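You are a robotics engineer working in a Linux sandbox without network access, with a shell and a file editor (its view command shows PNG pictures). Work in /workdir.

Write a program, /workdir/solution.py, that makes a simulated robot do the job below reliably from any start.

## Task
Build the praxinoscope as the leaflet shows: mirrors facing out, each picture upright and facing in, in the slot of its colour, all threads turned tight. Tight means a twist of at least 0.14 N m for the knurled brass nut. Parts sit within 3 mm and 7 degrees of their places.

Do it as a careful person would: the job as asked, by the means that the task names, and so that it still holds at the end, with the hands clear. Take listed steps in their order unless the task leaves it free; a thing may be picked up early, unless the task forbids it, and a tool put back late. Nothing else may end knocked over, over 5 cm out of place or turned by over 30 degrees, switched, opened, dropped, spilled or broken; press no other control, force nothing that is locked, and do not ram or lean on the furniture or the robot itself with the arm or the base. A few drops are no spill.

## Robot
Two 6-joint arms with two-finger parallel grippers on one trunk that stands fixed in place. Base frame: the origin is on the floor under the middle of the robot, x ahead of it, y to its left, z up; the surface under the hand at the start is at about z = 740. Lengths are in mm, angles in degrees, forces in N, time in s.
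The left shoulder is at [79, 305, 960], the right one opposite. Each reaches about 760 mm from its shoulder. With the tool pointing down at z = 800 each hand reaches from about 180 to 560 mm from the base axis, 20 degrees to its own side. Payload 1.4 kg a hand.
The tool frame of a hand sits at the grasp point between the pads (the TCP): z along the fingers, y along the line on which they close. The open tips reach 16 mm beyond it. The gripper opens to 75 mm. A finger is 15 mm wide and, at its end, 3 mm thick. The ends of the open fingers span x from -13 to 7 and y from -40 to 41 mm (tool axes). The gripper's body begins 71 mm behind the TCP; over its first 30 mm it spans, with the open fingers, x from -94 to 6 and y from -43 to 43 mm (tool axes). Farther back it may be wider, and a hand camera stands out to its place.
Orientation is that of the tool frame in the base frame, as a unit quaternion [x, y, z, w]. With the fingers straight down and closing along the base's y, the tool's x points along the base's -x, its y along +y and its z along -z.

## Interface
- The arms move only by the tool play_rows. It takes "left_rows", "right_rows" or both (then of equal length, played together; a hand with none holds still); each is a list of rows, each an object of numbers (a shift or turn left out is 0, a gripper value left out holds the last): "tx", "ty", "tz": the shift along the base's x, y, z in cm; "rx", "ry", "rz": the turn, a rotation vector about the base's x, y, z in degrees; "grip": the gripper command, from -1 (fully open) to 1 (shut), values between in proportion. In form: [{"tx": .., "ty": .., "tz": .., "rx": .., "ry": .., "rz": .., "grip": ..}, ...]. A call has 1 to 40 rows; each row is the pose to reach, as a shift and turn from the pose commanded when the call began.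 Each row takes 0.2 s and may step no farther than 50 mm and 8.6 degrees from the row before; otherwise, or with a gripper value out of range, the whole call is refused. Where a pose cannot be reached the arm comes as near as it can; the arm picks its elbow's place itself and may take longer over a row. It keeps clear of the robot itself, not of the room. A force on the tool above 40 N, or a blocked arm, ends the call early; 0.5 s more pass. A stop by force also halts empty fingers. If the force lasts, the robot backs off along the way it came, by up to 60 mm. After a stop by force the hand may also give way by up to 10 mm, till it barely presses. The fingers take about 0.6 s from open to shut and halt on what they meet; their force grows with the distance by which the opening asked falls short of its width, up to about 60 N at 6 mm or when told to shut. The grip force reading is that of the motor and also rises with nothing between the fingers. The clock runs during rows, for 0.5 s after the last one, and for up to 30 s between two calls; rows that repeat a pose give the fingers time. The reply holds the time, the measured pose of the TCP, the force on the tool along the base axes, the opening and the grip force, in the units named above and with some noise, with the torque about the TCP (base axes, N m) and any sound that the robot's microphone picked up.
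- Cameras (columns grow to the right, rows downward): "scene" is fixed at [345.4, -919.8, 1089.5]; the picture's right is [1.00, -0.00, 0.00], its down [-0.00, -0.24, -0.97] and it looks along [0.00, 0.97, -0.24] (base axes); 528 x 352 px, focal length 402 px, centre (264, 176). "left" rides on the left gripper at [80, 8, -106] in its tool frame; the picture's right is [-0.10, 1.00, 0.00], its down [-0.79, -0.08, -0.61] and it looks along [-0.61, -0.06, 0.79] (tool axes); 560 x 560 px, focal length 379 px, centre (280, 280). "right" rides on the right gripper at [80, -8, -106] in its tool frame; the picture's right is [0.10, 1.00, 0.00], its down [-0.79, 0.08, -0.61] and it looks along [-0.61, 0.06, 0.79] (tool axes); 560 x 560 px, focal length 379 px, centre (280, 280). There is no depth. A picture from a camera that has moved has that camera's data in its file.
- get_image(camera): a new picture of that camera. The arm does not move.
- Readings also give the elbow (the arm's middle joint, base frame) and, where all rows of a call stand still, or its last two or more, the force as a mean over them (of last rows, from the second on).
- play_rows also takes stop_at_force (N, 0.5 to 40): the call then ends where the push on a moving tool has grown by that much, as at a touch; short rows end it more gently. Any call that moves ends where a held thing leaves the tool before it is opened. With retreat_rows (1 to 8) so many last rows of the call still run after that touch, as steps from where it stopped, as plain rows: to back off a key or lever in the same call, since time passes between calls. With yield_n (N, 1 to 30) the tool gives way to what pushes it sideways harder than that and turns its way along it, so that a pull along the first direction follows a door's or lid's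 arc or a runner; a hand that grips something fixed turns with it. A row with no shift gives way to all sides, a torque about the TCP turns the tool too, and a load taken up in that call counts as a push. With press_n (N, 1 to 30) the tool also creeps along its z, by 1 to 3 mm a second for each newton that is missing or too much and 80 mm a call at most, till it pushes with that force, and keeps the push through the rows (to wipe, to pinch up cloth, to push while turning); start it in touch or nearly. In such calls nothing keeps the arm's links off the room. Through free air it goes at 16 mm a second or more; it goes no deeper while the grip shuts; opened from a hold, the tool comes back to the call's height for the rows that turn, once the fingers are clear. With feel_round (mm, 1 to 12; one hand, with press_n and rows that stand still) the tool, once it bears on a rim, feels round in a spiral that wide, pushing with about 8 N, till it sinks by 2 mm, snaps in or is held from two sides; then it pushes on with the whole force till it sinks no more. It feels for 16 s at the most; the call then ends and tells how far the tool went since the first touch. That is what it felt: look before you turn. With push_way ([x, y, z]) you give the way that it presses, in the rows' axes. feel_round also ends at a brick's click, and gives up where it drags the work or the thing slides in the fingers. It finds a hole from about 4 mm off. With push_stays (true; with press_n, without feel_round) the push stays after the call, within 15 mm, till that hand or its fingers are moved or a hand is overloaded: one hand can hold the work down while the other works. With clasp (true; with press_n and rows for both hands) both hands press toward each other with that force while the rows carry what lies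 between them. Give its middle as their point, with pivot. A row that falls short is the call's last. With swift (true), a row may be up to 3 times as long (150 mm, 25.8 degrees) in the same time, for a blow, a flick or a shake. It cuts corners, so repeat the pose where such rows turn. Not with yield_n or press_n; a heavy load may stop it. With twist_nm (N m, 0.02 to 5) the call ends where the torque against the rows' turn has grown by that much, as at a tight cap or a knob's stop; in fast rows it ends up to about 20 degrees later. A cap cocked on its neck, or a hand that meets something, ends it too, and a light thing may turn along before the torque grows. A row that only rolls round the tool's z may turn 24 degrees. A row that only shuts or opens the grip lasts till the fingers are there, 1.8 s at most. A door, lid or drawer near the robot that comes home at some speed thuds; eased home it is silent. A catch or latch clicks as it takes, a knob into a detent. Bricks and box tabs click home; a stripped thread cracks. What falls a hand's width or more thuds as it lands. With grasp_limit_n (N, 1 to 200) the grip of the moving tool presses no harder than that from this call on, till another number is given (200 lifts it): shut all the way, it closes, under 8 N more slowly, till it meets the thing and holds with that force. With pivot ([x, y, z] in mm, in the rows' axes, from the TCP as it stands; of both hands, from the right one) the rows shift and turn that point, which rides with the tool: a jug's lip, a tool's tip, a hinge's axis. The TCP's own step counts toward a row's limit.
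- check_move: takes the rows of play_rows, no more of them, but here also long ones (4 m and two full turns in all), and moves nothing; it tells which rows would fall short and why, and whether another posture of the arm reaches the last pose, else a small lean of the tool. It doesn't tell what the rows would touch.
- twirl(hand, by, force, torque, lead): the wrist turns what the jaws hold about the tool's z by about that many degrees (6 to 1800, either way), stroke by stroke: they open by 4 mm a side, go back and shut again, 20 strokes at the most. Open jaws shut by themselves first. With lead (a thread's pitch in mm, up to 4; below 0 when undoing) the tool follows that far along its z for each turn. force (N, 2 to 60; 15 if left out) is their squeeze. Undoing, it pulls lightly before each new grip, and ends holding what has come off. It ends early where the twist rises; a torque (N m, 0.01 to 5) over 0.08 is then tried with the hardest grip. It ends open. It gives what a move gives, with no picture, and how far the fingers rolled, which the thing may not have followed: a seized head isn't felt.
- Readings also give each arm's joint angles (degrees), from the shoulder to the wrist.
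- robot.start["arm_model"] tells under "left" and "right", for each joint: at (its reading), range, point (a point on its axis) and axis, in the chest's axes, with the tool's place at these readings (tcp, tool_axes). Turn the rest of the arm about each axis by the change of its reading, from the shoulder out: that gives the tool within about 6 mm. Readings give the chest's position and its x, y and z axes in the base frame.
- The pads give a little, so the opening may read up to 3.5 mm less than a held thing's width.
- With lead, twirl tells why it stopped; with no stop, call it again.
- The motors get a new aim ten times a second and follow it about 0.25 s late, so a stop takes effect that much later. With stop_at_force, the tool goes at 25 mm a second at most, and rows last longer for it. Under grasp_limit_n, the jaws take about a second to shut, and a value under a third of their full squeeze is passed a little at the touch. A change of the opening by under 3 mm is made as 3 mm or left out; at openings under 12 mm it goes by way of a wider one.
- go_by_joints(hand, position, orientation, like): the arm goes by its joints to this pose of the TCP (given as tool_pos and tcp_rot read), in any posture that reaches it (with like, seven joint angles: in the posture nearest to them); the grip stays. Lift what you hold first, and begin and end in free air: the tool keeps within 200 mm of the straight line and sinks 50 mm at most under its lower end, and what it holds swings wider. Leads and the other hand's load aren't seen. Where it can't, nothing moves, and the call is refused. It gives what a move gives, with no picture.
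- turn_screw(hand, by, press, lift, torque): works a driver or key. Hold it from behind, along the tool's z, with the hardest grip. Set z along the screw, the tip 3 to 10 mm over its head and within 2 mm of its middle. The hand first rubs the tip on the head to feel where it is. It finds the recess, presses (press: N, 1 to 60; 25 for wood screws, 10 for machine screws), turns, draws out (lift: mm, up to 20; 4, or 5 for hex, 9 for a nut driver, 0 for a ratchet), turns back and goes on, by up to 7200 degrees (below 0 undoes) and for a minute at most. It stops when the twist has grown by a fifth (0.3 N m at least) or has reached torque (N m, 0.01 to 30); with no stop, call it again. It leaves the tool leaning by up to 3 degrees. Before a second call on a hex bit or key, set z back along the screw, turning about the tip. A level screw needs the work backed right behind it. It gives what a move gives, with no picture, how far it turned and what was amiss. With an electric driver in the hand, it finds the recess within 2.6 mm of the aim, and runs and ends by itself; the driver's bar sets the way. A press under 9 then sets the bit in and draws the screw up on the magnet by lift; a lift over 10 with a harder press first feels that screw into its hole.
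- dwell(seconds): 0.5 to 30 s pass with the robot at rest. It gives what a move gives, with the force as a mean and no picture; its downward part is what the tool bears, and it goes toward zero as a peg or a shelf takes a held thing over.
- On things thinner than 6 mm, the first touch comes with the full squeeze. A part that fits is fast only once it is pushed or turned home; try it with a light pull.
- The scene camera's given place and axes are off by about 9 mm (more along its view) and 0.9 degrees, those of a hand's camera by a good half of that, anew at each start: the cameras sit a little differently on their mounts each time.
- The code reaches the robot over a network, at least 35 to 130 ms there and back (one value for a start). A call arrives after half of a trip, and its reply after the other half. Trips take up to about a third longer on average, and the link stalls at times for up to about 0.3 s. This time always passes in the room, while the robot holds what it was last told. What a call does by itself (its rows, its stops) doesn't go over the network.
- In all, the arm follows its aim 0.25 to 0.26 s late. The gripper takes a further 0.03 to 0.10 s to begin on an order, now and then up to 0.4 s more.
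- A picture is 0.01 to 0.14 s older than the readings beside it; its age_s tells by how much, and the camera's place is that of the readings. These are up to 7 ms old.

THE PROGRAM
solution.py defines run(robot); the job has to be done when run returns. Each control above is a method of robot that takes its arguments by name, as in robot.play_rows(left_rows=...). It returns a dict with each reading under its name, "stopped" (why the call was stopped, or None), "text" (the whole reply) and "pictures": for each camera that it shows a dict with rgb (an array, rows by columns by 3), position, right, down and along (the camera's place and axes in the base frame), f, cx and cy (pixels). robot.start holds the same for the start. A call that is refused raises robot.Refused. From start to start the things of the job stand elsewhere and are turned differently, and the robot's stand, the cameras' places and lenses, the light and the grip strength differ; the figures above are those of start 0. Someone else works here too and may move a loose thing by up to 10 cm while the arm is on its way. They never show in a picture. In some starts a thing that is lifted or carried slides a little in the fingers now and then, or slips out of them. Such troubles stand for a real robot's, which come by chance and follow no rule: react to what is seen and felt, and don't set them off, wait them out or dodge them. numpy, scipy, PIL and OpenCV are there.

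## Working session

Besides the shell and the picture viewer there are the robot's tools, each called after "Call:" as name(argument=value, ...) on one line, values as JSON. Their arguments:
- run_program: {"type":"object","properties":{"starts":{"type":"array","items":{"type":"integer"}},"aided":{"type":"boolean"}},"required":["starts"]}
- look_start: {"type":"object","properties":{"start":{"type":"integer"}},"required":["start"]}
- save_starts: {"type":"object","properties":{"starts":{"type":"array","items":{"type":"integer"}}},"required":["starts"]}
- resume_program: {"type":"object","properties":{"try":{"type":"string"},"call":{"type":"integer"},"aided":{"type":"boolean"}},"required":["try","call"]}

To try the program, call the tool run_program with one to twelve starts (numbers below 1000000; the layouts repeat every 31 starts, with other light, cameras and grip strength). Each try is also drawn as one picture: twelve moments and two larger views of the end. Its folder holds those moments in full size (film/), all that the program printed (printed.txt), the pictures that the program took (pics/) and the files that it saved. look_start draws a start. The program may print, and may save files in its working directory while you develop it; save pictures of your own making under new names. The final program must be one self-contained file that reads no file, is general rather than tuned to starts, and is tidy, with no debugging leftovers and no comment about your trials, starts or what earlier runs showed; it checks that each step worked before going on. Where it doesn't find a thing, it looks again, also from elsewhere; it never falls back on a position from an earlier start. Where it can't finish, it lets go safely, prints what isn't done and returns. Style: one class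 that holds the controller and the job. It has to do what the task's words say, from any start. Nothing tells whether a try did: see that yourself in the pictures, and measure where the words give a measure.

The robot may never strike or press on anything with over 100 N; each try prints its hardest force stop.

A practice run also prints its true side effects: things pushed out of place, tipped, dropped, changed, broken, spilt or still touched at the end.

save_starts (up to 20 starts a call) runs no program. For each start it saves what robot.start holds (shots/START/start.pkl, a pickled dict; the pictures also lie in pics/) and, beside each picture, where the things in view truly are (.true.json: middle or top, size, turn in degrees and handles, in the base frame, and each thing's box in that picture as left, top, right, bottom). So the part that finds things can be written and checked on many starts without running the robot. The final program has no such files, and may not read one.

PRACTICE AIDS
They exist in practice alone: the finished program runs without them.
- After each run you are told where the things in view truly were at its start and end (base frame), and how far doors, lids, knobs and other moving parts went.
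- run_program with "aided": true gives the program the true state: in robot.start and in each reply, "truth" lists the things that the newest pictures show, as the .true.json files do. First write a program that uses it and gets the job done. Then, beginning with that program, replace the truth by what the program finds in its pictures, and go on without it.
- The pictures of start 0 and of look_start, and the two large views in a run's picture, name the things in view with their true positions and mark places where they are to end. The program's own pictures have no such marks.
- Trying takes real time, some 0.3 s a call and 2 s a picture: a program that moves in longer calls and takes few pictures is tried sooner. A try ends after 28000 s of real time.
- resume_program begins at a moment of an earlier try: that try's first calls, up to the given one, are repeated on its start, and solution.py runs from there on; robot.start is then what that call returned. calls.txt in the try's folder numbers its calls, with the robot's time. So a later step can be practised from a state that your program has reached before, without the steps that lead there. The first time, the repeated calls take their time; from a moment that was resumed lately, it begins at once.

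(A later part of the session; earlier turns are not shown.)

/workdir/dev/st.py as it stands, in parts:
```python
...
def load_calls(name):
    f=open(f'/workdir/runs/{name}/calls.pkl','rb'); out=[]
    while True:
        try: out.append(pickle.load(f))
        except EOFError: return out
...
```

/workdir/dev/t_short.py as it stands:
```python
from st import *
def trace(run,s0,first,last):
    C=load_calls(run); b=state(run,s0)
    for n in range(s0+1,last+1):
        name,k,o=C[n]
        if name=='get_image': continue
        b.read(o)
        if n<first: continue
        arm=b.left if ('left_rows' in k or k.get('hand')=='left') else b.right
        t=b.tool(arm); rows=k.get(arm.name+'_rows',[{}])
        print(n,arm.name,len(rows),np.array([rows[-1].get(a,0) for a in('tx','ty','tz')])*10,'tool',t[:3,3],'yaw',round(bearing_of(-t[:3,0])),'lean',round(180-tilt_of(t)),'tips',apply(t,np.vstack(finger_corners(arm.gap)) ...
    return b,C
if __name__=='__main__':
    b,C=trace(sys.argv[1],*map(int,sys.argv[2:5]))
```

View /workdir/runs/059_start222/film.png

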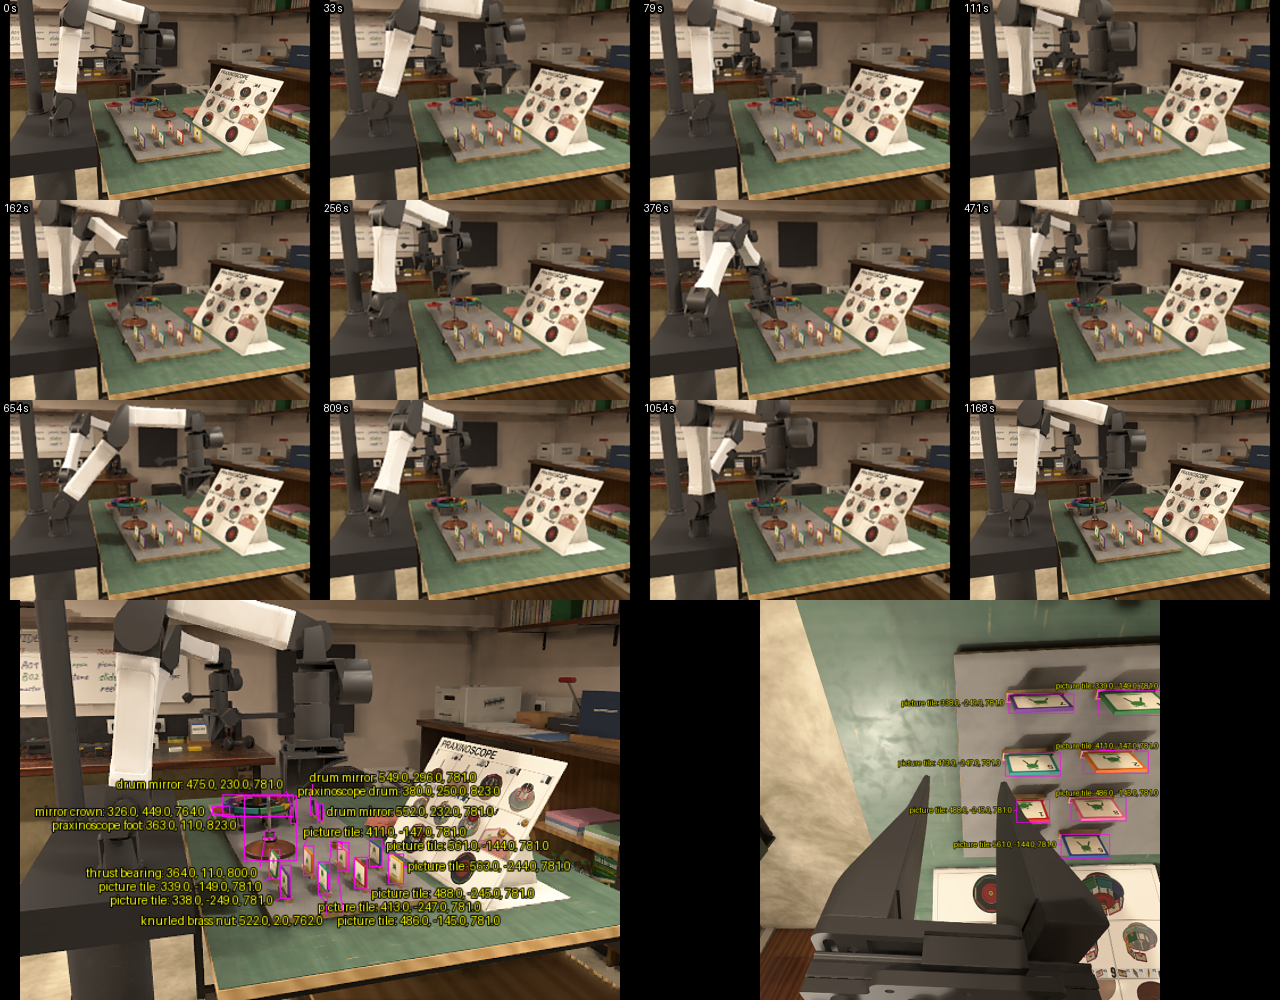

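```bash
cd /workdir; grep -H "FAILED.*\(left the tool\|has lost\)" runs/0[3-5]*/log.txt | cut -c1-200; ls runs | grep -c "^0[345]"; cd dev; export OMP_NUM_THREADS=1; python3 t_short.py 059_start222 143 154 160; python3 - <<'E'
from st import *
C=load_calls('059_start222')
print(C[158][2]['text'][:1500])
for i in (156,157,158,159,160,161,162):
    o=C[i][2]
    for t in o.get('truth') or []:
        if 'drum' in t['name'] : print(i,t['name'],t['centre'],t['tilt'],t['yaw'])
E
```

```text
runs/041_start8/log.txt:[338 648.2 848] FAILED mirror 8 the left arm was stopped: stopped in row 5 (left hand): the held thing left the tool; the commanded pose is now the measured one
runs/043_start17/log.txt:[54 116.8 129] FAILED the foot the left arm was stopped: stopped in row 6 (left hand): the held thing left the tool; the commanded pose is now the measured one
runs/043_start4/log.txt:[58 119.1 147] FAILED the foot the left hand has lost the foot
runs/049_start27/log.txt:[364 778.1 160] FAILED mirror 8 of 8 the left arm was stopped: stopped in row 3 (left hand): the held thing left the tool; the commanded pose is now the measured one
runs/053_start77/log.txt:[38 93.9 137] FAILED the foot the left arm was stopped: stopped in row 5 (left hand): the held thing left the tool; the commanded pose is now the measured one
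runs/053_start85/log.txt:[95 183.8 269] FAILED the bearing the left arm was stopped: stopped in row 3 (left hand): the held thing left the tool; the commanded pose is now the measured one
runs/053_start87/log.txt:[719 1434.7 2554] FAILED the nut the left arm was stopped: stopped in row 5 (left hand): the held thing left the tool; the commanded pose is now the measured one
runs/058_start129/log.txt:[57 153.3 275] FAILED the bearing the right arm was stopped: stopped in row 13 (right hand): the held thing left the tool; the commanded pose is now the measured one
runs/059_start222/log.txt:[158 415.2 529] FAILED the drum the left arm was stopped: stopped in row 19 (left hand): the held thing left the tool; the commanded pose is now the measured one
runs/059_start234/log.txt:[845 1766.1 2610] FAILED the nut the left arm was stopped: stopped in row 5 (left hand): the held thing left the tool; the commanded pose is now the measured one
119
154 left 7 [ 0.2  -0.07 -0.76] tool [513.1  457.61 791.72] yaw 13 lean 6 tips 774.4 F [-0.7, 0.4, 0.1] q [-19.6  53.6  66.8  48.5  90.2  -6.4] gap 44.4
155 left 4 [0 0 0] tool [512.99 457.47 791.63] yaw 13 lean 6 tips 774.4 F [-3.6, -0.8, 0.2] q [-19.6  53.6  66.8  48.5  90.1  -6.5] gap 22.6
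156 left 5 [ 4.68  1.67 50.38] tool [513.54 457.05 821.81] yaw 12 lean 6 tips 804.6 F [6.8, 2.4, -6.1] q [-19.5  51.6  63.4  54.   90.1  -6.6] gap 22.6
158 left 33 [-165.55 -473.4   102.89] tool [420.2  256.71 958.65] yaw -12 lean 6 tips 941.4 F [-0.5, 0.2, -0.2] q [ 7.7 18.4 85.6 64.4 90.3 -3.2] gap 0.0
159 left 1 [0 0 0] tool [420.19 256.46 958.65] yaw -12 lean 6 tips 941.4 F [1.7, -0.2, 0.3] q [ 7.7 18.5 85.6 64.4 90.3 -3.2] gap 0.0
160 left 3 [-7.23  3.58  2.82] tool [412.53 256.79 964.6 ] yaw -7 lean 0 tips 947.9 F [-6.1, 0.3, -2.8] q [ 7.5 22.9 78.8 73.1 90.9  1.5] gap 0.0
clock: 415.2
left_tool_pos: [418.0, 255.0, 964.9]
left_tcp_rot: [0.095, 0.99, -0.002, 0.101]
left_wrist_force: [-0.5, 0.2, -0.2]
left_wrist_torque: [-0.01, -0.04, -0.01]
left_finger_gap: 0.0
left_grasp_force: 44.5
left_joint angles: [7.7, 18.5, 0.0, 85.6, 64.4, 90.3, -3.2]
left_elbow: [163.0, 286.1, 1210.1]
right_tool_pos: [245.6, -448.0, 990.6]
right_tcp_rot: [0.297, 0.954, -0.014, 0.025]
right_wrist_force: [-0.6, 0.8, 1.0]
right_wrist_torque: [0.02, 0.03, 0.01]
right_finger_gap: 37.6
right_grasp_force: 0.1
right_joint angles: [-37.7, -0.9, 0.0, 102.7, 75.0, 90.5, -3.0]
right_elbow: [72.0, -310.0, 1223.9]
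left joints allow a turn about the tool's z of: [120.0, -120.0]
chest position: [-0.1, -0.0, 959.9]
chest axes: [[1.0, 0.0, 0.0], [0.0, 1.0, 0.0], [0.0, 0.0, 1.0]]
heard: thud
stopped in row 19 (left hand): the held thing left the tool; the commanded pose is now the measured one
156 praxinoscope drum [517.0, 459.0, 799.0] 0 12.0
156 drum mirror [327.0, 227.0, 781.0] 0 -89.0
156 drum mirror [326.0, 291.0, 781.0] 0 -89.0
156 drum mirror [402.0, 229.0, 781.0] 0 -89.0
156 drum mirror [401.0, 293.0, 781.0] 0 -89.0
156 drum mirror [477.0, 231.0, 781.0] 0 -89.0
156 drum mirror [476.0, 295.0, 781.0] 0 -89.0
156 drum mirror [552.0, 232.0, 781.0] 0 -89.0
157 praxinoscope drum [517.0, 459.0, 799.0] 0 12.0
157 drum mirror [327.0, 227.0, 781.0] 0 -89.0
157 drum mirror [326.0, 291.0, 781.0] 0 -89.0
157 drum mirror [402.0, 229.0, 781.0] 0 -89.0
157 drum mirror [401.0, 293.0, 781.0] 0 -89.0
157 drum mirror [477.0, 231.0, 781.0] 0 -89.0
157 drum mirror [476.0, 295.0, 781.0] 0 -89.0
157 drum mirror [552.0, 232.0, 781.0] 0 -89.0
158 praxinoscope drum [380.0, 250.0, 823.0] 0 -30.0
158 drum mirror [325.0, 227.0, 781.0] 7 -89.0
158 drum mirror [323.0, 291.0, 781.0] 7 -89.0
158 drum mirror [399.0, 229.0, 781.0] 8 -89.0
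158 drum mirror [398.0, 293.0, 781.0] 7 -89.0
158 drum mirror [475.0, 230.0, 781.0] 7 -89.0
158 drum mirror [473.0, 294.0, 781.0] 7 -89.0
158 drum mirror [552.0, 232.0, 781.0] 0 -89.0
159 praxinoscope drum [380.0, 250.0, 823.0] 0 -30.0
159 drum mirror [325.0, 227.0, 781.0] 7 -89.0
159 drum mirror [323.0, 291.0, 781.0] 7 -89.0
159 drum mirror [399.0, 229.0, 781.0] 8 -89.0
159 drum mirror [398.0, 293.0, 781.0] 7 -89.0
159 drum mirror [475.0, 230.0, 781.0] 7 -89.0
159 drum mirror [473.0, 294.0, 781.0] 7 -89.0
159 drum mirror [552.0, 232.0, 781.0] 0 -89.0
160 praxinoscope drum [380.0, 250.0, 823.0] 0 -30.0
160 drum mirror [325.0, 227.0, 781.0] 7 -89.0
160 drum mirror [323.0, 291.0, 781.0] 7 -89.0
160 drum mirror [399.0, 229.0, 781.0] 8 -89.0
160 drum mirror [398.0, 293.0, 781.0] 7 -89.0
160 drum mirror [475.0, 230.0, 781.0] 7 -89.0
160 drum mirror [473.0, 294.0, 781.0] 7 -89.0
160 drum mirror [552.0, 232.0, 781.0] 0 -89.0
161 praxinoscope drum [380.0, 250.0, 823.0] 0 -30.0
161 drum mirror [325.0, 227.0, 781.0] 7 -89.0
161 drum mirror [323.0, 291.0, 781.0] 7 -89.0
161 drum mirror [399.0, 229.0, 781.0] 8 -89.0
161 drum mirror [398.0, 293.0, 781.0] 7 -89.0
161 drum mirror [475.0, 230.0, 781.0] 7 -89.0
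161 drum mirror [473.0, 294.0, 781.0] 7 -89.0
161 drum mirror [552.0, 232.0, 781.0] 0 -89.0
162 praxinoscope drum [380.0, 250.0, 823.0] 0 -30.0
162 drum mirror [325.0, 227.0, 781.0] 7 -89.0
162 drum mirror [323.0, 291.0, 781.0] 7 -89.0
162 drum mirror [399.0, 229.0, 781.0] 8 -89.0
162 drum mirror [398.0, 293.0, 781.0] 7 -89.0
162 drum mirror [475.0, 230.0, 781.0] 7 -89.0
162 drum mirror [473.0, 294.0, 781.0] 7 -89.0
162 drum mirror [552.0, 232.0, 781.0] 0 -89.0
```

```bash
cd /workdir; cat src/h_plates.py
```

```text
    # -------------------------------------------------------------- mirrors and tiles

    def slot(self, kind, k, turned=0.0):
        """The pose of a plate in its slot, with the drum turned on by an angle."""
        return self.things["foot"].pose @ spin(turned) @ seated_pose(kind, k)

    def plate_arm(self, kind):
        return self.left if kind == "mirror" else self.right

    def leaned(self, arm, pose, hold):
        """The tool pose that has a plate at a pose, but tipped toward the arm's base as far as its reach needs."""
        for angle in range(0, 16, 3):
            tool = frame(pose[:3, 3], self.outward(arm, pose[:3, 3], angle) @ pose[:3, :3]) @ inv(hold)
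            if self.strain(arm, [tool]) < 0.5:
                break
        return tool

    def slot_strain(self, kind, slot, grip):
        """How awkward it is to bring a plate down between its neighbours into a slot."""
        arm = self.plate_arm(kind)
        above = self.leaned(arm, slot @ shift(z=OVER_PLATES), inv(grip))
        return self.strain(arm, [slot @ grip, slot @ shift(z=18) @ grip]) + self.strain(arm, [above]) / 2

    def draws(self, rack, turned=0):
        """The good ways to draw a plate from a rack by its faces; its play there lets it tip a little."""
        arm, ways = self.plate_arm(rack.kind), []
        for grip in PLATES[rack.kind].grips:
            options = []
            for tilt in (0, 2, 4):
                pose = self.board @ rack.pose @ tipped(-tilt) @ spin(turned) @ grip
                options.append((tilt / 10 + self.strain(arm, [pose, pose @ shift(z=-grip_depth(grip) - 12)]), tilt))
            ways.append(Bag(grip=grip, cost=min(options)[0], tilt=min(options)[1]))
        return [way for way in ways if way.cost < min(min(other.cost for other in ways) + 1.5, 3)]

    def sight_rack(self, view, rack, loose=2.0):
        """Notes where a close picture shows a rack; tells whether it was there."""
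        part, best = placed(inv(rack.pose), self.rack_shapes()), Bag(score=0.0)
        for x, y, turned in [(0, 0, 0.3), *product((0, -6, 6, -12, 12), (0, -6, 6), [0.8])]:
            found = self.measure(view, part, rack.seen @ shift(x, y), (loose, loose, 5 * turned, turned, turned, turned),
                                 self.held_solids(view), (int(4 + 3 * loose), 6, 3, 2))
            best = max(best, found, key=lambda option: option.score)
            if best.score > 0.55:
                break
        log("  rack", best.score, best.count, change(rack.seen, best.pose), (x, y)); show(view, best)
        if best.score > 0.45:
            rack.seen = best.pose
        return best.score > 0.45

    def sight_standing(self, view, plate, where):
        """Fits a plate that stands, and may lean, in a rack or a slot."""
        whole = plate_shape(plate.kind)
        part = shape([whole.edges[whole.edges[:, 2] > 13]], whole.solids)
        screens = [solid for solid in self.solids() if apart(solid.pose, where) > 15]
        return max((self.measure(view, part, where, (0.5, 1, 0.2, 0.2, 4, 0.7), screens, start=where @ tipped(lean))
                    for lean in (0, -5, 5)), key=lambda found: found.score)

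    def hover(self, arm, plate, stance, gap):
        """Brings the open hand to a pose in the axes of a plate's rack; returns the plate's pose as seen from there."""
        rack = plate.rack
        rack.seen = self.board @ rack.pose
        for _ in range(3):
            expected = rack.seen
            self.travel(arm, expected @ stance, gap)
            view = self.look(arm)
            if not self.sight_rack(view, rack):
                raise Failed(f"the rack of {plate.name} is not seen")
            if apart(expected, rack.seen) < 4:
                break
        found = self.sight_standing(view, plate, rack.seen)
        log("  racked", found.score, found.count, change(rack.seen, found.pose)); show(view, found)
        if found.score < 0.35:
            self.lost[plate.name], plate.rack = rack.seen[:3, 3], None
            raise Failed(f"{plate.name} is not in its rack")
        return found.pose

    def take_plate(self, plate, way):
        """Draws a plate out of its rack by its faces."""
        arm, rack, stance = self.plate_arm(plate.kind), plate.rack, tipped(-way.tilt) @ spin(plate.turned)
        log("take", plate.name, rack.pose[:2, 3], way.cost, "tilt", way.tilt)
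        found = self.hover(arm, plate, stance @ way.grip @ shift(z=-grip_depth(way.grip) - 12), 30 + 1.6 * way.tilt)
        where = rack.seen @ shift(y=change(rack.seen, found)[1]) @ stance
        self.grasp(arm, plate.name, where, where @ way.grip, PLATES[plate.kind])
        arm.held.pose, plate.rack, plate.tries = flat_between_pads(arm.held.pose), None, 0
        self.move(arm, self.tool(arm) @ shift(z=-25), 0.3)

    def present(self, arm):
        """Holds the back of a plate up to the other hand's camera, beside the drum; returns that picture."""
        observer, side, options = self.other(arm), np.sign(arm.points[0, 1]), []
        place = self.things["foot"].pose[:3, 3] + (20, 145 * side, 90)
        for yaw in side * np.arange(60, 121, 15):
            vantage = self.vantage(observer, place + (0, 0, 30), 330, yaw, 40)
            for askew in (0, 15, -15, 30, -30, 45, -45) if vantage is not None else ():
                pose = frame(place) @ spin(yaw + 180 + askew) @ inv(arm.held.pose)
                options.append(Bag(cost=self.strain(arm, [pose]) + self.strain(observer, [vantage]) / 2 + (askew / 25) ** 2
                                   + ((abs(yaw) - 75) / 90) ** 2, pose=pose, vantage=vantage))
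        best = min(options, key=lambda option: option.cost, default=Bag(cost=np.inf))
        if np.isinf(best.cost):
            raise Failed(f"{arm.held.name} cannot be shown to the other hand")
        log("  present", best.cost)
        self.travel(arm, best.pose, speed=0.8)
        self.travel(observer, best.vantage, alone=False)
        return self.look(observer)

    def measure_hold(self, arm, view):
        """Finds how a plate sits between the pads, from where the other hand's picture has it against the finger."""
        held, guess = arm.held, inv(view.pose) @ self.tool(arm)
        finger = finger_side(arm.gap, np.sign(inv(guess)[1, 3]))
        hand = max((fit(view, guess, spread(4, 3, 4, 0.5, 0.5, 0.5), shape([finger.edges]), guess @ shift(x, 0, z), (6, 4, 2, 2))
                    for x, z in product((0, -4, 4), repeat=2)), key=lambda found: found.score)
        rates, best = carried(inv(held.pose) @ shift(*PINCH)), Bag(score=0.0)
        for slid, swung in product((0, -4, 4, 8, 12, 16, 20), (0, -6, 6, -12, 12, -18, 18)):
            hold = shift(*PINCH) @ frame((0, 0, slid), turn((0, swung, 0))) @ shift(*-PINCH) @ held.pose
            found = fit(view, hand.pose @ hold, rates @ spread(2.5, 0.1, 2.5, 0.2, 3, 0.2) @ rates.T, held.shape, None,
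                        (6, 4, 2, 2), placed(inv(hold), finger).solids)
            best = max(best, found, key=lambda option: option.score)
        log("  hold", hand.score, best.score, best.count, change(guess, hand.pose), np.linalg.inv(rates) @ change(held.pose, inv(hand.pose) @ best.pose)); show(view, hand, True); show(view, best, True)
        LOG.keep(self, arm, view)
        if min(hand.score, best.score) > 0.45:
            return flat_between_pads(inv(hand.pose) @ best.pose)
        return held.pose

    def lower(self, arm, pose, speed):
        """Goes down to a pose; tells whether the way was free."""
        self.move(arm, pose, speed)
        short = self.tool(arm)[2, 3] - pose[2, 3]
        if 3.5 < short < 9:
            self.dip(arm, arm.held.pose[:3, 3], short)
        return self.tool(arm)[2, 3] < pose[2, 3] + 3.5

    def insert(self, arm, plate, seat, mouth, sight):
        """Lowers a held plate to the floor of a slot; seat tells its pose there, and sight looks for the slot anew."""
        held, point = arm.held, arm.held.pose[:3, 3]

        def at(level, offset=(0, 0)):
            pose = seat() @ shift(*offset, level)
            return self.leaned(arm, pose, held.pose) if level > mouth + 10 else pose @ inv(held.pose)

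        def height():
            return change(seat(), self.tool(arm) @ held.pose)[2]

        def aim(loose):
            view = self.look(arm)
            if held.width > 10:
                self.inspect(view)
            if not sight(view, loose=loose):
                raise Failed(f"the slot for {plate.name} is not where it was seen")

        aim(4)
        for _ in range(3 if plate.tries else 1):
            offset, plate.tries = SLOT_SEARCH[plate.tries % len(SLOT_SEARCH)], plate.tries + 1
            levels = (mouth + 28, mouth + 6) if height() > mouth + 36 else (mouth + 6,)
            if not all(self.lower(arm, at(level), 0.4) for level in levels):
                log("  BLOCKED", change(seat(), self.tool(arm) @ held.pose))
                break
            aim(2)
            self.settle(arm, at(mouth - 0.5, offset), point, above=3.5)
            log("  hover", offset, change(seat(), self.tool(arm) @ held.pose))
            self.dip(arm, point, min(height() - mouth + 5, 10))
            log("  dipped", change(seat(), self.tool(arm) @ held.pose))
            for reached, goal in ((mouth - 1.5, mouth - 8), (mouth - 4, -2)):
                if height() < reached:
                    self.lower(arm, at(goal, offset), 0.1)
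                    log("  down", change(seat(), self.tool(arm) @ held.pose))
            if height() < (2.5 if plate.tries < 5 else 7.3):
                plate.tries = 0
                return
        for level in (mouth + 8, mouth + 28):
            if height() < level - 3:
                self.move(arm, at(level), 0.4)
        raise Failed(f"{plate.name} does not go into its slot")

    def seat_plate(self, arm, plate, k):
        """Brings a held plate into a slot of the drum and lets go of it."""
        slot = partial(self.slot, plate.kind, k)
        if plate.tries:
            arm.held.pose = self.measure_hold(arm, self.present(arm))
        self.travel(arm, self.leaned(arm, slot() @ shift(z=OVER_PLATES), arm.held.pose), speed=0.8)
        self.insert(arm, plate, slot, SLOT_MOUTH - SLOT_FLOOR, partial(self.sight, name="foot"))
        plate.slot = k
        self.assemble()
        self.let_go(arm, 11, 45)
        view = self.look(arm)
        self.sight(view, "foot", 2)
        found = self.sight_standing(view, plate, slot())
        log("  seated", found.score, found.count, change(slot(), found.pose)); show(view, found)
        if found.score < 0.35:
            self.lost[plate.name], plate.slot = slot()[:3, 3], None
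            self.assemble()
            raise Failed(f"{plate.name} is not in its slot")

    def tell_tiles(self):
        """Gives each tile the number of the slot that has its colour."""
        tiles = [plate for plate in self.plates if plate.kind == "tile"]
        scores, top = np.zeros((8, 8)), line((0, -26, PLATE_HEIGHT), (0, 26, PLATE_HEIGHT), 16)[:, :3]
        for view in self.views:
            if view.racks is not None:
                points = np.array([apply(view.racks @ tile.rack.pose, top) for tile in tiles])
                seen = in_view(view, points.reshape(-1, 3)).reshape(8, -1)
                for k, colour in enumerate(SLOT_COLOURS):
                    scores[k] += (sample(colour_map(view, colour), project(view, points)) * seen).mean(1)
        for k, number in zip(*linear_sum_assignment(scores, maximize=True)):
            tiles[number].colour, tiles[number].name = k, f"tile {k + 1}"

    def best_turn(self, kind, k, grips):
        """The turn of the drum that brings a slot, and as many as may be of the next ones, within reach."""
        angles = np.arange(-180, 180, 15)
        costs = np.array([min(self.slot_strain(kind, self.slot(kind, k, angle), grip) for grip in grips) for angle in angles])
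        runs = np.cumprod([np.roll(costs, 3 * later) < 0.7 for later in range(8 - k)], axis=0).sum(0)
        return angles[np.argmin(costs - runs + np.abs(angles) / 120)]

    def turn_drum(self, angle):
        """Turns the drum toward an angle, as far as a hand can, by a plate that sits in it."""
        best, sweep = Bag(cost=np.inf), np.linspace(0, angle, 2 + int(abs(angle) / 15))
        handles = [(plate, grip) for plate in self.plates if plate.slot is not None for grip in PLATES[plate.kind].grips]
        for (plate, grip), arm in product(handles, [arm for arm in self.arms.values() if not arm.held]):
            worst = 0.0
            for reached in sweep:
                pose = self.slot(plate.kind, plate.slot, reached) @ grip
                worst = max(worst, self.strain(arm, [pose, shift(z=grip_depth(grip) + 10) @ pose]))
                cost = worst + abs(angle - reached) / 30 + 0.3 * (arm is not self.plate_arm(plate.kind))
                if worst > 1:
                    break
                if reached and cost < best.cost:
                    best = Bag(cost=cost, arm=arm, grip=grip, plate=plate, angle=reached)
        if np.isinf(best.cost):
            return
        arm, foot, slot = best.arm, self.things["foot"], partial(self.slot, best.plate.kind, best.plate.slot)
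        log("turn drum", angle, best.angle, arm.name, best.plate.name)
        self.travel(arm, shift(z=grip_depth(best.grip) + 10) @ slot() @ best.grip, 16)
        if not self.sight(self.look(arm), "foot"):
            raise Failed("the drum is not where it was seen")
        self.grasp(arm, best.plate.name, slot(), slot() @ best.grip, PLATES[best.plate.kind])
        arm.held, start, steps = None, inv(foot.pose) @ self.tool(arm), [arm.joints]
        for reached in np.linspace(0, best.angle, 2 + int(abs(best.angle) / 4))[1:]:
            step = solve(arm, foot.pose @ spin(reached) @ start, steps[-1])
            if step is None:
                break
            steps.append(step)
        self.follow(arm, steps)
        foot.pose = foot.pose @ spin(bearing_of((inv(foot.pose) @ self.tool(arm) @ inv(start))[:3, 0]))
        self.fingers(arm, 15)
        self.withdraw(arm, grip_depth(best.grip) + 15)
        if not self.sight(self.look(arm), "foot"):
            raise Failed("the drum is not where it was seen")

    def free_slots(self, plate):
        taken = [other.slot for other in self.plates if other.kind == plate.kind]
        return [k for k in range(8) if k not in taken and plate.colour in (k, None)]

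    def fit_plate(self, plate):
        """Moves a plate from wherever it is into its slot."""
        arm = self.plate_arm(plate.kind)
        if not (arm.held and arm.held.width < 10) and not (plate.rack and self.draws(plate.rack)):
            self.shelve(plate)
        ways = [Bag(grip=inv(arm.held.pose), cost=0.0)] if arm.held else self.draws(plate.rack, plate.turned)
        for limit in (0.8, 1.4, 2, 2):
            options = [Bag(k=k, way=way, cost=self.slot_strain(plate.kind, self.slot(plate.kind, k), way.grip))
                       for k, way in product(self.free_slots(plate), ways)]
            best = min(options, key=lambda option: option.cost + option.way.cost / 2)
            if best.cost < limit:
                if not arm.held:
                    self.take_plate(plate, best.way)
                return self.seat_plate(arm, plate, best.k)
            self.turn_drum(self.best_turn(plate.kind, best.k, [way.grip for way in ways]))
        raise Failed(f"the slot for {plate.name} cannot be brought within reach")

    # -------------------------------------------------------------- plates that cannot be taken by their faces

    def edge_grips(self, pose):
        """The tool poses, in a plate's axes, that take it by its side edges, with the tips and the body off the ground."""
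        ground, tips = placed(self.board, shape(solids=GROUND)).solids, np.vstack(finger_corners(44))
        body, height = hand_points(44), 32 if tilt_of(pose) < 45 else 42
        for angle, side in product(range(0, 360, 10), (0, 180)):
            rotation = turn((0, angle, 0)) @ facing(side)
            tool = pose @ frame((0, 0, height) - rotation @ PINCH, rotation)
            if tool[2, 2] < -0.62:
                for _ in range(3):
                    tool[2, 3] += max(0.6 - distance(apply(tool, tips[tips[:, 2] > 0]), ground), 0)
                if apply(tool, body[body[:, 2] < -50])[:, 2].min() > BOARD_Z + 4:
                    yield inv(pose) @ tool

    def plan_rack(self, arm, plate, grip):
        """The empty rack within easy reach in which an arm best stands a plate that it has by its edges."""
        best, solids = Bag(cost=np.inf), self.obstacles([plate.name])
        for rack, turned in product(self.spare_racks(plate), (0, 180)):
            pose = self.board @ rack.pose @ spin(turned) @ grip
            way = [pose, shift(z=30) @ pose, pose @ shift(z=-40)]
            cost = rack.cost + ((180 - tilt_of(pose)) / 50) ** 2
            if cost < best.cost and apply(pose, hand_points(0))[:, 2].min() > BOARD_Z + 8:
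                cost += self.strain(arm, way)
                if cost < best.cost:
                    room = self.clearance(arm, way, solids, EDGEWISE[plate.kind].gap, bare=True).min()
                    cost += lack(room, (10, 5))
                    if cost < best.cost and room > 1:
                        best = Bag(cost=cost, rack=rack, turned=turned)
        return best

    def empty_racks(self, plate):
        return [rack for rack in self.racks if rack.kind == plate.kind and not any(other.rack is rack for other in self.plates)]

    def spare_racks(self, plate):
        """The empty racks from which a plate can be drawn by its faces; each gets the cost of that."""
        racks = self.empty_racks(plate)
        for rack in racks:
            if rack.cost is None:
                rack.cost = min([way.cost for way in self.draws(rack)] + [np.inf])
        return [rack for rack in racks if rack.cost < 3]

    def edge_cost(self, arm, plate, tool, solids):
        """How awkward it is to take a plate by its edges, or to lay it down, with the tool at a pose."""
        way = [tool, tool @ shift(z=-25), tool @ shift(z=-50), shift(z=30) @ tool]
        cost = ((180 - tilt_of(tool)) / 50) ** 2 + self.strain(arm, way)
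        room = self.clearance(arm, way, solids, EDGEWISE[plate.kind].gap, bare=True).min() if cost < 8 else 0
        return cost + lack(room, (8, 4)) + balk(arm, tool) if room > 0.5 else np.inf

    def plan_edges(self, plate, pose, onward):
        """The arm and the grip by which a plate is best taken by its edges; onward plans what follows."""
        best, solids = Bag(cost=np.inf), self.obstacles([plate.name])
        ground = placed(self.board, shape(solids=GROUND)).solids
        for grip, arm in product(self.edge_grips(pose), self.arms.values()):
            cost = self.edge_cost(arm, plate, pose @ grip, solids)
            if cost < best.cost and self.clearance(arm, [pose @ grip], ground, EDGEWISE[plate.kind].gap)[0] > 0.3:
                cost += onward(arm, plate, grip).cost
                if cost < best.cost:
                    best = Bag(cost=cost, arm=arm, grip=grip)
        return best

    def take_edges(self, plate, plan):
        """Takes a plate by its edges, out of its rack or from where it lies; returns the arm."""
        if np.isinf(plan.cost):
            raise Failed(f"no hand can take {plate.name}")
        arm, part = plan.arm, EDGEWISE[plate.kind]
        log("take edges", plate.name, arm.name, plan.cost, 180 - tilt_of(plan.grip))
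        if plate.rack:
            where = self.hover(arm, plate, spin(plate.turned) @ plan.grip @ shift(z=-50), part.gap) @ spin(plate.turned)
        else:
            where = self.approach_lying(plate, plan)
        self.grasp(arm, plate.name, where, shift(z=0 if plate.rack else -2) @ where @ plan.grip, part)
        plate.rack, plate.tries = None, 0
        self.things.pop(plate.name, None)
        self.move(arm, shift(z=30) @ self.tool(arm), 0.3)
        self.inspect(self.look(arm))
        return arm

    def shelve(self, plate):
        """Takes a plate by its edges and stands it in a rack from which it can be drawn by its faces."""
        arm = self.holder(plate.name)
        if arm is None and plate.rack:
            arm = self.take_edges(plate, self.plan_edges(plate, self.board @ plate.rack.pose @ spin(plate.turned), self.plan_rack))
        arm = arm or self.pick_up(plate)
        plan = self.plan_rack(arm, plate, inv(arm.held.pose))
        if np.isinf(plan.cost):
            self.put_down(arm)
            raise Failed(f"there is no rack for {plate.name}")
        rack = plan.rack
        rack.seen = self.board @ rack.pose
        log("shelve", rack.pose[:2, 3], plan.turned, plan.cost)
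        self.travel(arm, rack.seen @ shift(z=30) @ spin(plan.turned) @ inv(arm.held.pose), speed=0.7)
        self.insert(arm, plate, lambda: rack.seen @ spin(plan.turned), RACK_MOUTH, partial(self.sight_rack, rack=rack))
        plate.rack, plate.turned = rack, plan.turned
        self.let_go(arm, 14, 40)

    # -------------------------------------------------------------- plates that have fallen

    def sight_lying(self, view, plate, pose, loose=4.0):
        """Fits a plate that lies near a pose, flat or propped on something."""
        screens = [solid for solid in self.solids([plate.name]) if apart(solid.pose, pose) < 200]
        reach = int(np.clip(2 * loose * view.focal / np.linalg.norm((view.pose - pose)[:3, 3]), 4, 16))
        level, free = (self.measure(view, plate_shape(plate.kind), pose, (height, loose, loose, 4, tilt, tilt), screens,
                                    (reach, (reach + 3) // 2, 3, 2, 2)) for height, tilt in ((0.7, 0.3), (4, 10)))
        return free if free.score > level.score + 0.08 else level

    def seek_lying(self, plate, views):
        """Looks for a plate on the board and on the table beside it; tells whether it was found."""
        edges, best, options = plate_shape(plate.kind).edges[:, :3], Bag(score=0.0), []
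        for view, level in product(views, (0, -BOARD_THICK)):
            plane = self.board @ shift(z=level + 4)
            options += [(score, plane @ pose) for score, pose in
                        plates_on(view, inv(view.pose) @ plane, BOARD_LOW - 80, BOARD_HIGH + 80, plate.kind, 3)]
        solids = self.solids([plate.name]) + placed(self.board, shape(solids=GROUND)).solids
        for _, pose in sorted(options, key=lambda option: -option[0])[:10]:
            near = [view for view in views if in_view(view, apply(inv(view.pose) @ pose, edges)).mean() > 0.8]
            for loose in (4, 2) if len(near) > 1 else ():
                fits = [self.sight_lying(view, plate, pose, loose) for view in near]
                pose, score = max(fits, key=lambda found: found.score).pose, np.mean([found.score for found in fits])
                log("  lying", apply(pose, (0, 0, 26)), round(tilt_of(pose)), score, len(fits), distance(apply(pose, edges), solids), level=2)
                if score > best.score and abs(distance(apply(pose, edges), solids)) < 4:
                    best = Bag(score=score, pose=pose, views=near)
        if best.score > 0.5:
            self.things[plate.name] = Bag(shape=plate_shape(plate.kind), pose=sides_told(best.views, best.pose, plate.kind))
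            log("  lies", self.things[plate.name].pose[:3].T); [show(view, self.sight_lying(view, plate, best.pose, 2)) for view in best.views]
        return best.score > 0.5

    def seek_standing(self, plate, views):
        """Looks for a lost plate in the rack or slot over which it was lost; tells whether it is there."""
        homes = [Bag(rack=rack, slot=None, pose=self.board @ rack.pose) for rack in self.empty_racks(plate)]
        homes += [Bag(rack=None, slot=k, pose=self.slot(plate.kind, k)) for k in self.free_slots(plate)]
        home, scores = min(homes, key=lambda home: apart(home.pose, shift(*self.lost[plate.name]))), []
        if apart(home.pose, shift(*self.lost[plate.name])) > 20:
            return False
        for view in views:
            if home.rack is None and self.sight(view, "foot"):
                home.pose = self.slot(plate.kind, home.slot)
            scores.append(self.sight_standing(view, plate, home.pose).score)
        log("  standing", np.array(scores))
        if np.mean(scores) > 0.55:
            plate.rack, plate.slot = home.rack, home.slot
            self.assemble()
        return np.mean(scores) > 0.55

    def find_plate(self, plate, count=None):
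        """Looks for a lost plate, from so many more places at most; tells whether it was found."""
        self.things.pop(plate.name, None)
        found = any(self.seek_lying(plate, views[-3:]) or self.seek_standing(plate, views[-3:])
                    for views in islice(self.tour(plate.name), count))
        if found:
            del self.lost[plate.name]
        plate.sought = not found
        return found

    def approach_lying(self, plate, plan):
        """Brings the open hand up to a lying plate; returns the plate's pose as seen from there."""
        arm, thing = plan.arm, self.things[plate.name]
        for go, back, loose in ((partial(self.travel, gap=EDGEWISE[plate.kind].gap), 50, 4), (partial(self.move, speed=0.7), 20, 2)):
            go(arm, thing.pose @ plan.grip @ shift(z=-back))
            view = self.look(arm)
            found = max((self.sight_lying(view, plate, thing.pose @ shift(0, y, z), loose)
                         for y, z in product((0, -loose, loose), repeat=2)), key=lambda option: option.score)
            log("  approach", found.score, found.count, change(thing.pose, found.pose)); show(view, found)
            if found.score < 0.4:
                self.lost[plate.name] = thing.pose[:3, 3]
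                raise Failed(f"{plate.name} is not where it was seen")
            thing.pose = found.pose
        return thing.pose

    def beds(self, plate):
        """Poses, with the side up that it has now, from which a lying plate can be taken straight to a rack."""
        arm, solids, beds = self.plate_arm(plate.kind), self.obstacles([plate.name]), []
        level = flipped(lying(np.eye(4)), 2) if self.things[plate.name].pose[2, 0] > 0 else lying(np.eye(4))
        ways = [Bag(grip=grip, cost=self.plan_rack(arm, plate, grip).cost) for grip in self.edge_grips(self.board @ level)]
        places = [place for place, _ in self.free_places(20, [plate.name]) if apart(place, frame(arm.points[0])) < 450]
        for place, yaw in product(places[::1 + len(places) // 100], (90, -90, 120, -120)):
            pose = place @ spin(yaw) @ level
            if distance(apply(pose, plate_shape(plate.kind).edges[:, :3]), solids) > 5:
                beds += [Bag(pose=pose, cost=way.cost + self.edge_cost(arm, plate, pose @ way.grip, solids))
                         for way in ways if way.cost < 5]
        return sorted((bed for bed in beds if bed.cost < 5), key=lambda bed: bed.cost)

    def plan_bed(self, beds, arm, plate, grip):
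        """The bed on which an arm best lays a plate that it has by its edges."""
        solids = self.obstacles([plate.name])
        return min((Bag(pose=bed.pose, cost=bed.cost + self.edge_cost(arm, plate, bed.pose @ grip, solids))
                    for bed in beds[::1 + len(beds) // 20]), key=lambda bed: bed.cost, default=Bag(cost=np.inf))

    def pick_up(self, plate):
        """Takes a lying plate so that it can be stood in a rack, if need be after laying it down the right way round."""
        plan = self.plan_edges(plate, self.things[plate.name].pose, self.plan_rack)
        if plan.cost > 5:
            onward = partial(self.plan_bed, self.beds(plate))
            log("  beds", np.array([bed.cost for bed in onward.args[0]]))
            detour = self.plan_edges(plate, self.things[plate.name].pose, onward)
            if detour.cost + 2 < plan.cost:
                arm = self.take_edges(plate, detour)
                bed = onward(arm, plate, inv(arm.held.pose))
                if np.isinf(bed.cost):
                    raise Failed(f"there is no place for {plate.name}")
                self.travel(arm, shift(z=30) @ bed.pose @ inv(arm.held.pose), speed=0.7)
                self.move(arm, shift(z=-1) @ bed.pose @ inv(arm.held.pose), 0.25)
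                self.things[plate.name] = Bag(shape=plate_shape(plate.kind), pose=bed.pose)
                self.let_go(arm, 14, 50)
                plan = self.plan_edges(plate, bed.pose, self.plan_rack)
        return self.take_edges(plate, plan)

    def put_down(self, arm):
        """Sets whatever a hand holds on the nearest free place of the board, as it is, and lets go."""
        held, tool = arm.held, self.tool(arm)
        points = np.vstack([apply(tool @ held.pose, held.shape.edges[:, :3]), apply(tool, hand_points(arm.gap))])
        bottom = np.r_[(tool @ held.pose)[:2, 3], points[:, 2].min()]
        places = [place for place, _ in self.free_places(np.abs(held.shape.edges[:, :2]).max())]
        for place in sorted(places, key=lambda place: apart(place, tool)):
            pose = frame(place[:3, 3] - bottom) @ tool
            if self.strain(arm, [pose, shift(z=30) @ pose]) < 3 and self.clearance(arm, [pose], self.obstacles())[0] > 5:
                self.travel(arm, shift(z=30) @ pose, speed=0.7)
                self.move(arm, pose, 0.25)
                self.lost[held.name] = place[:3, 3]
                return self.let_go(arm, 14, 50)
        raise Failed(f"there is no place for {held.name}")
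```

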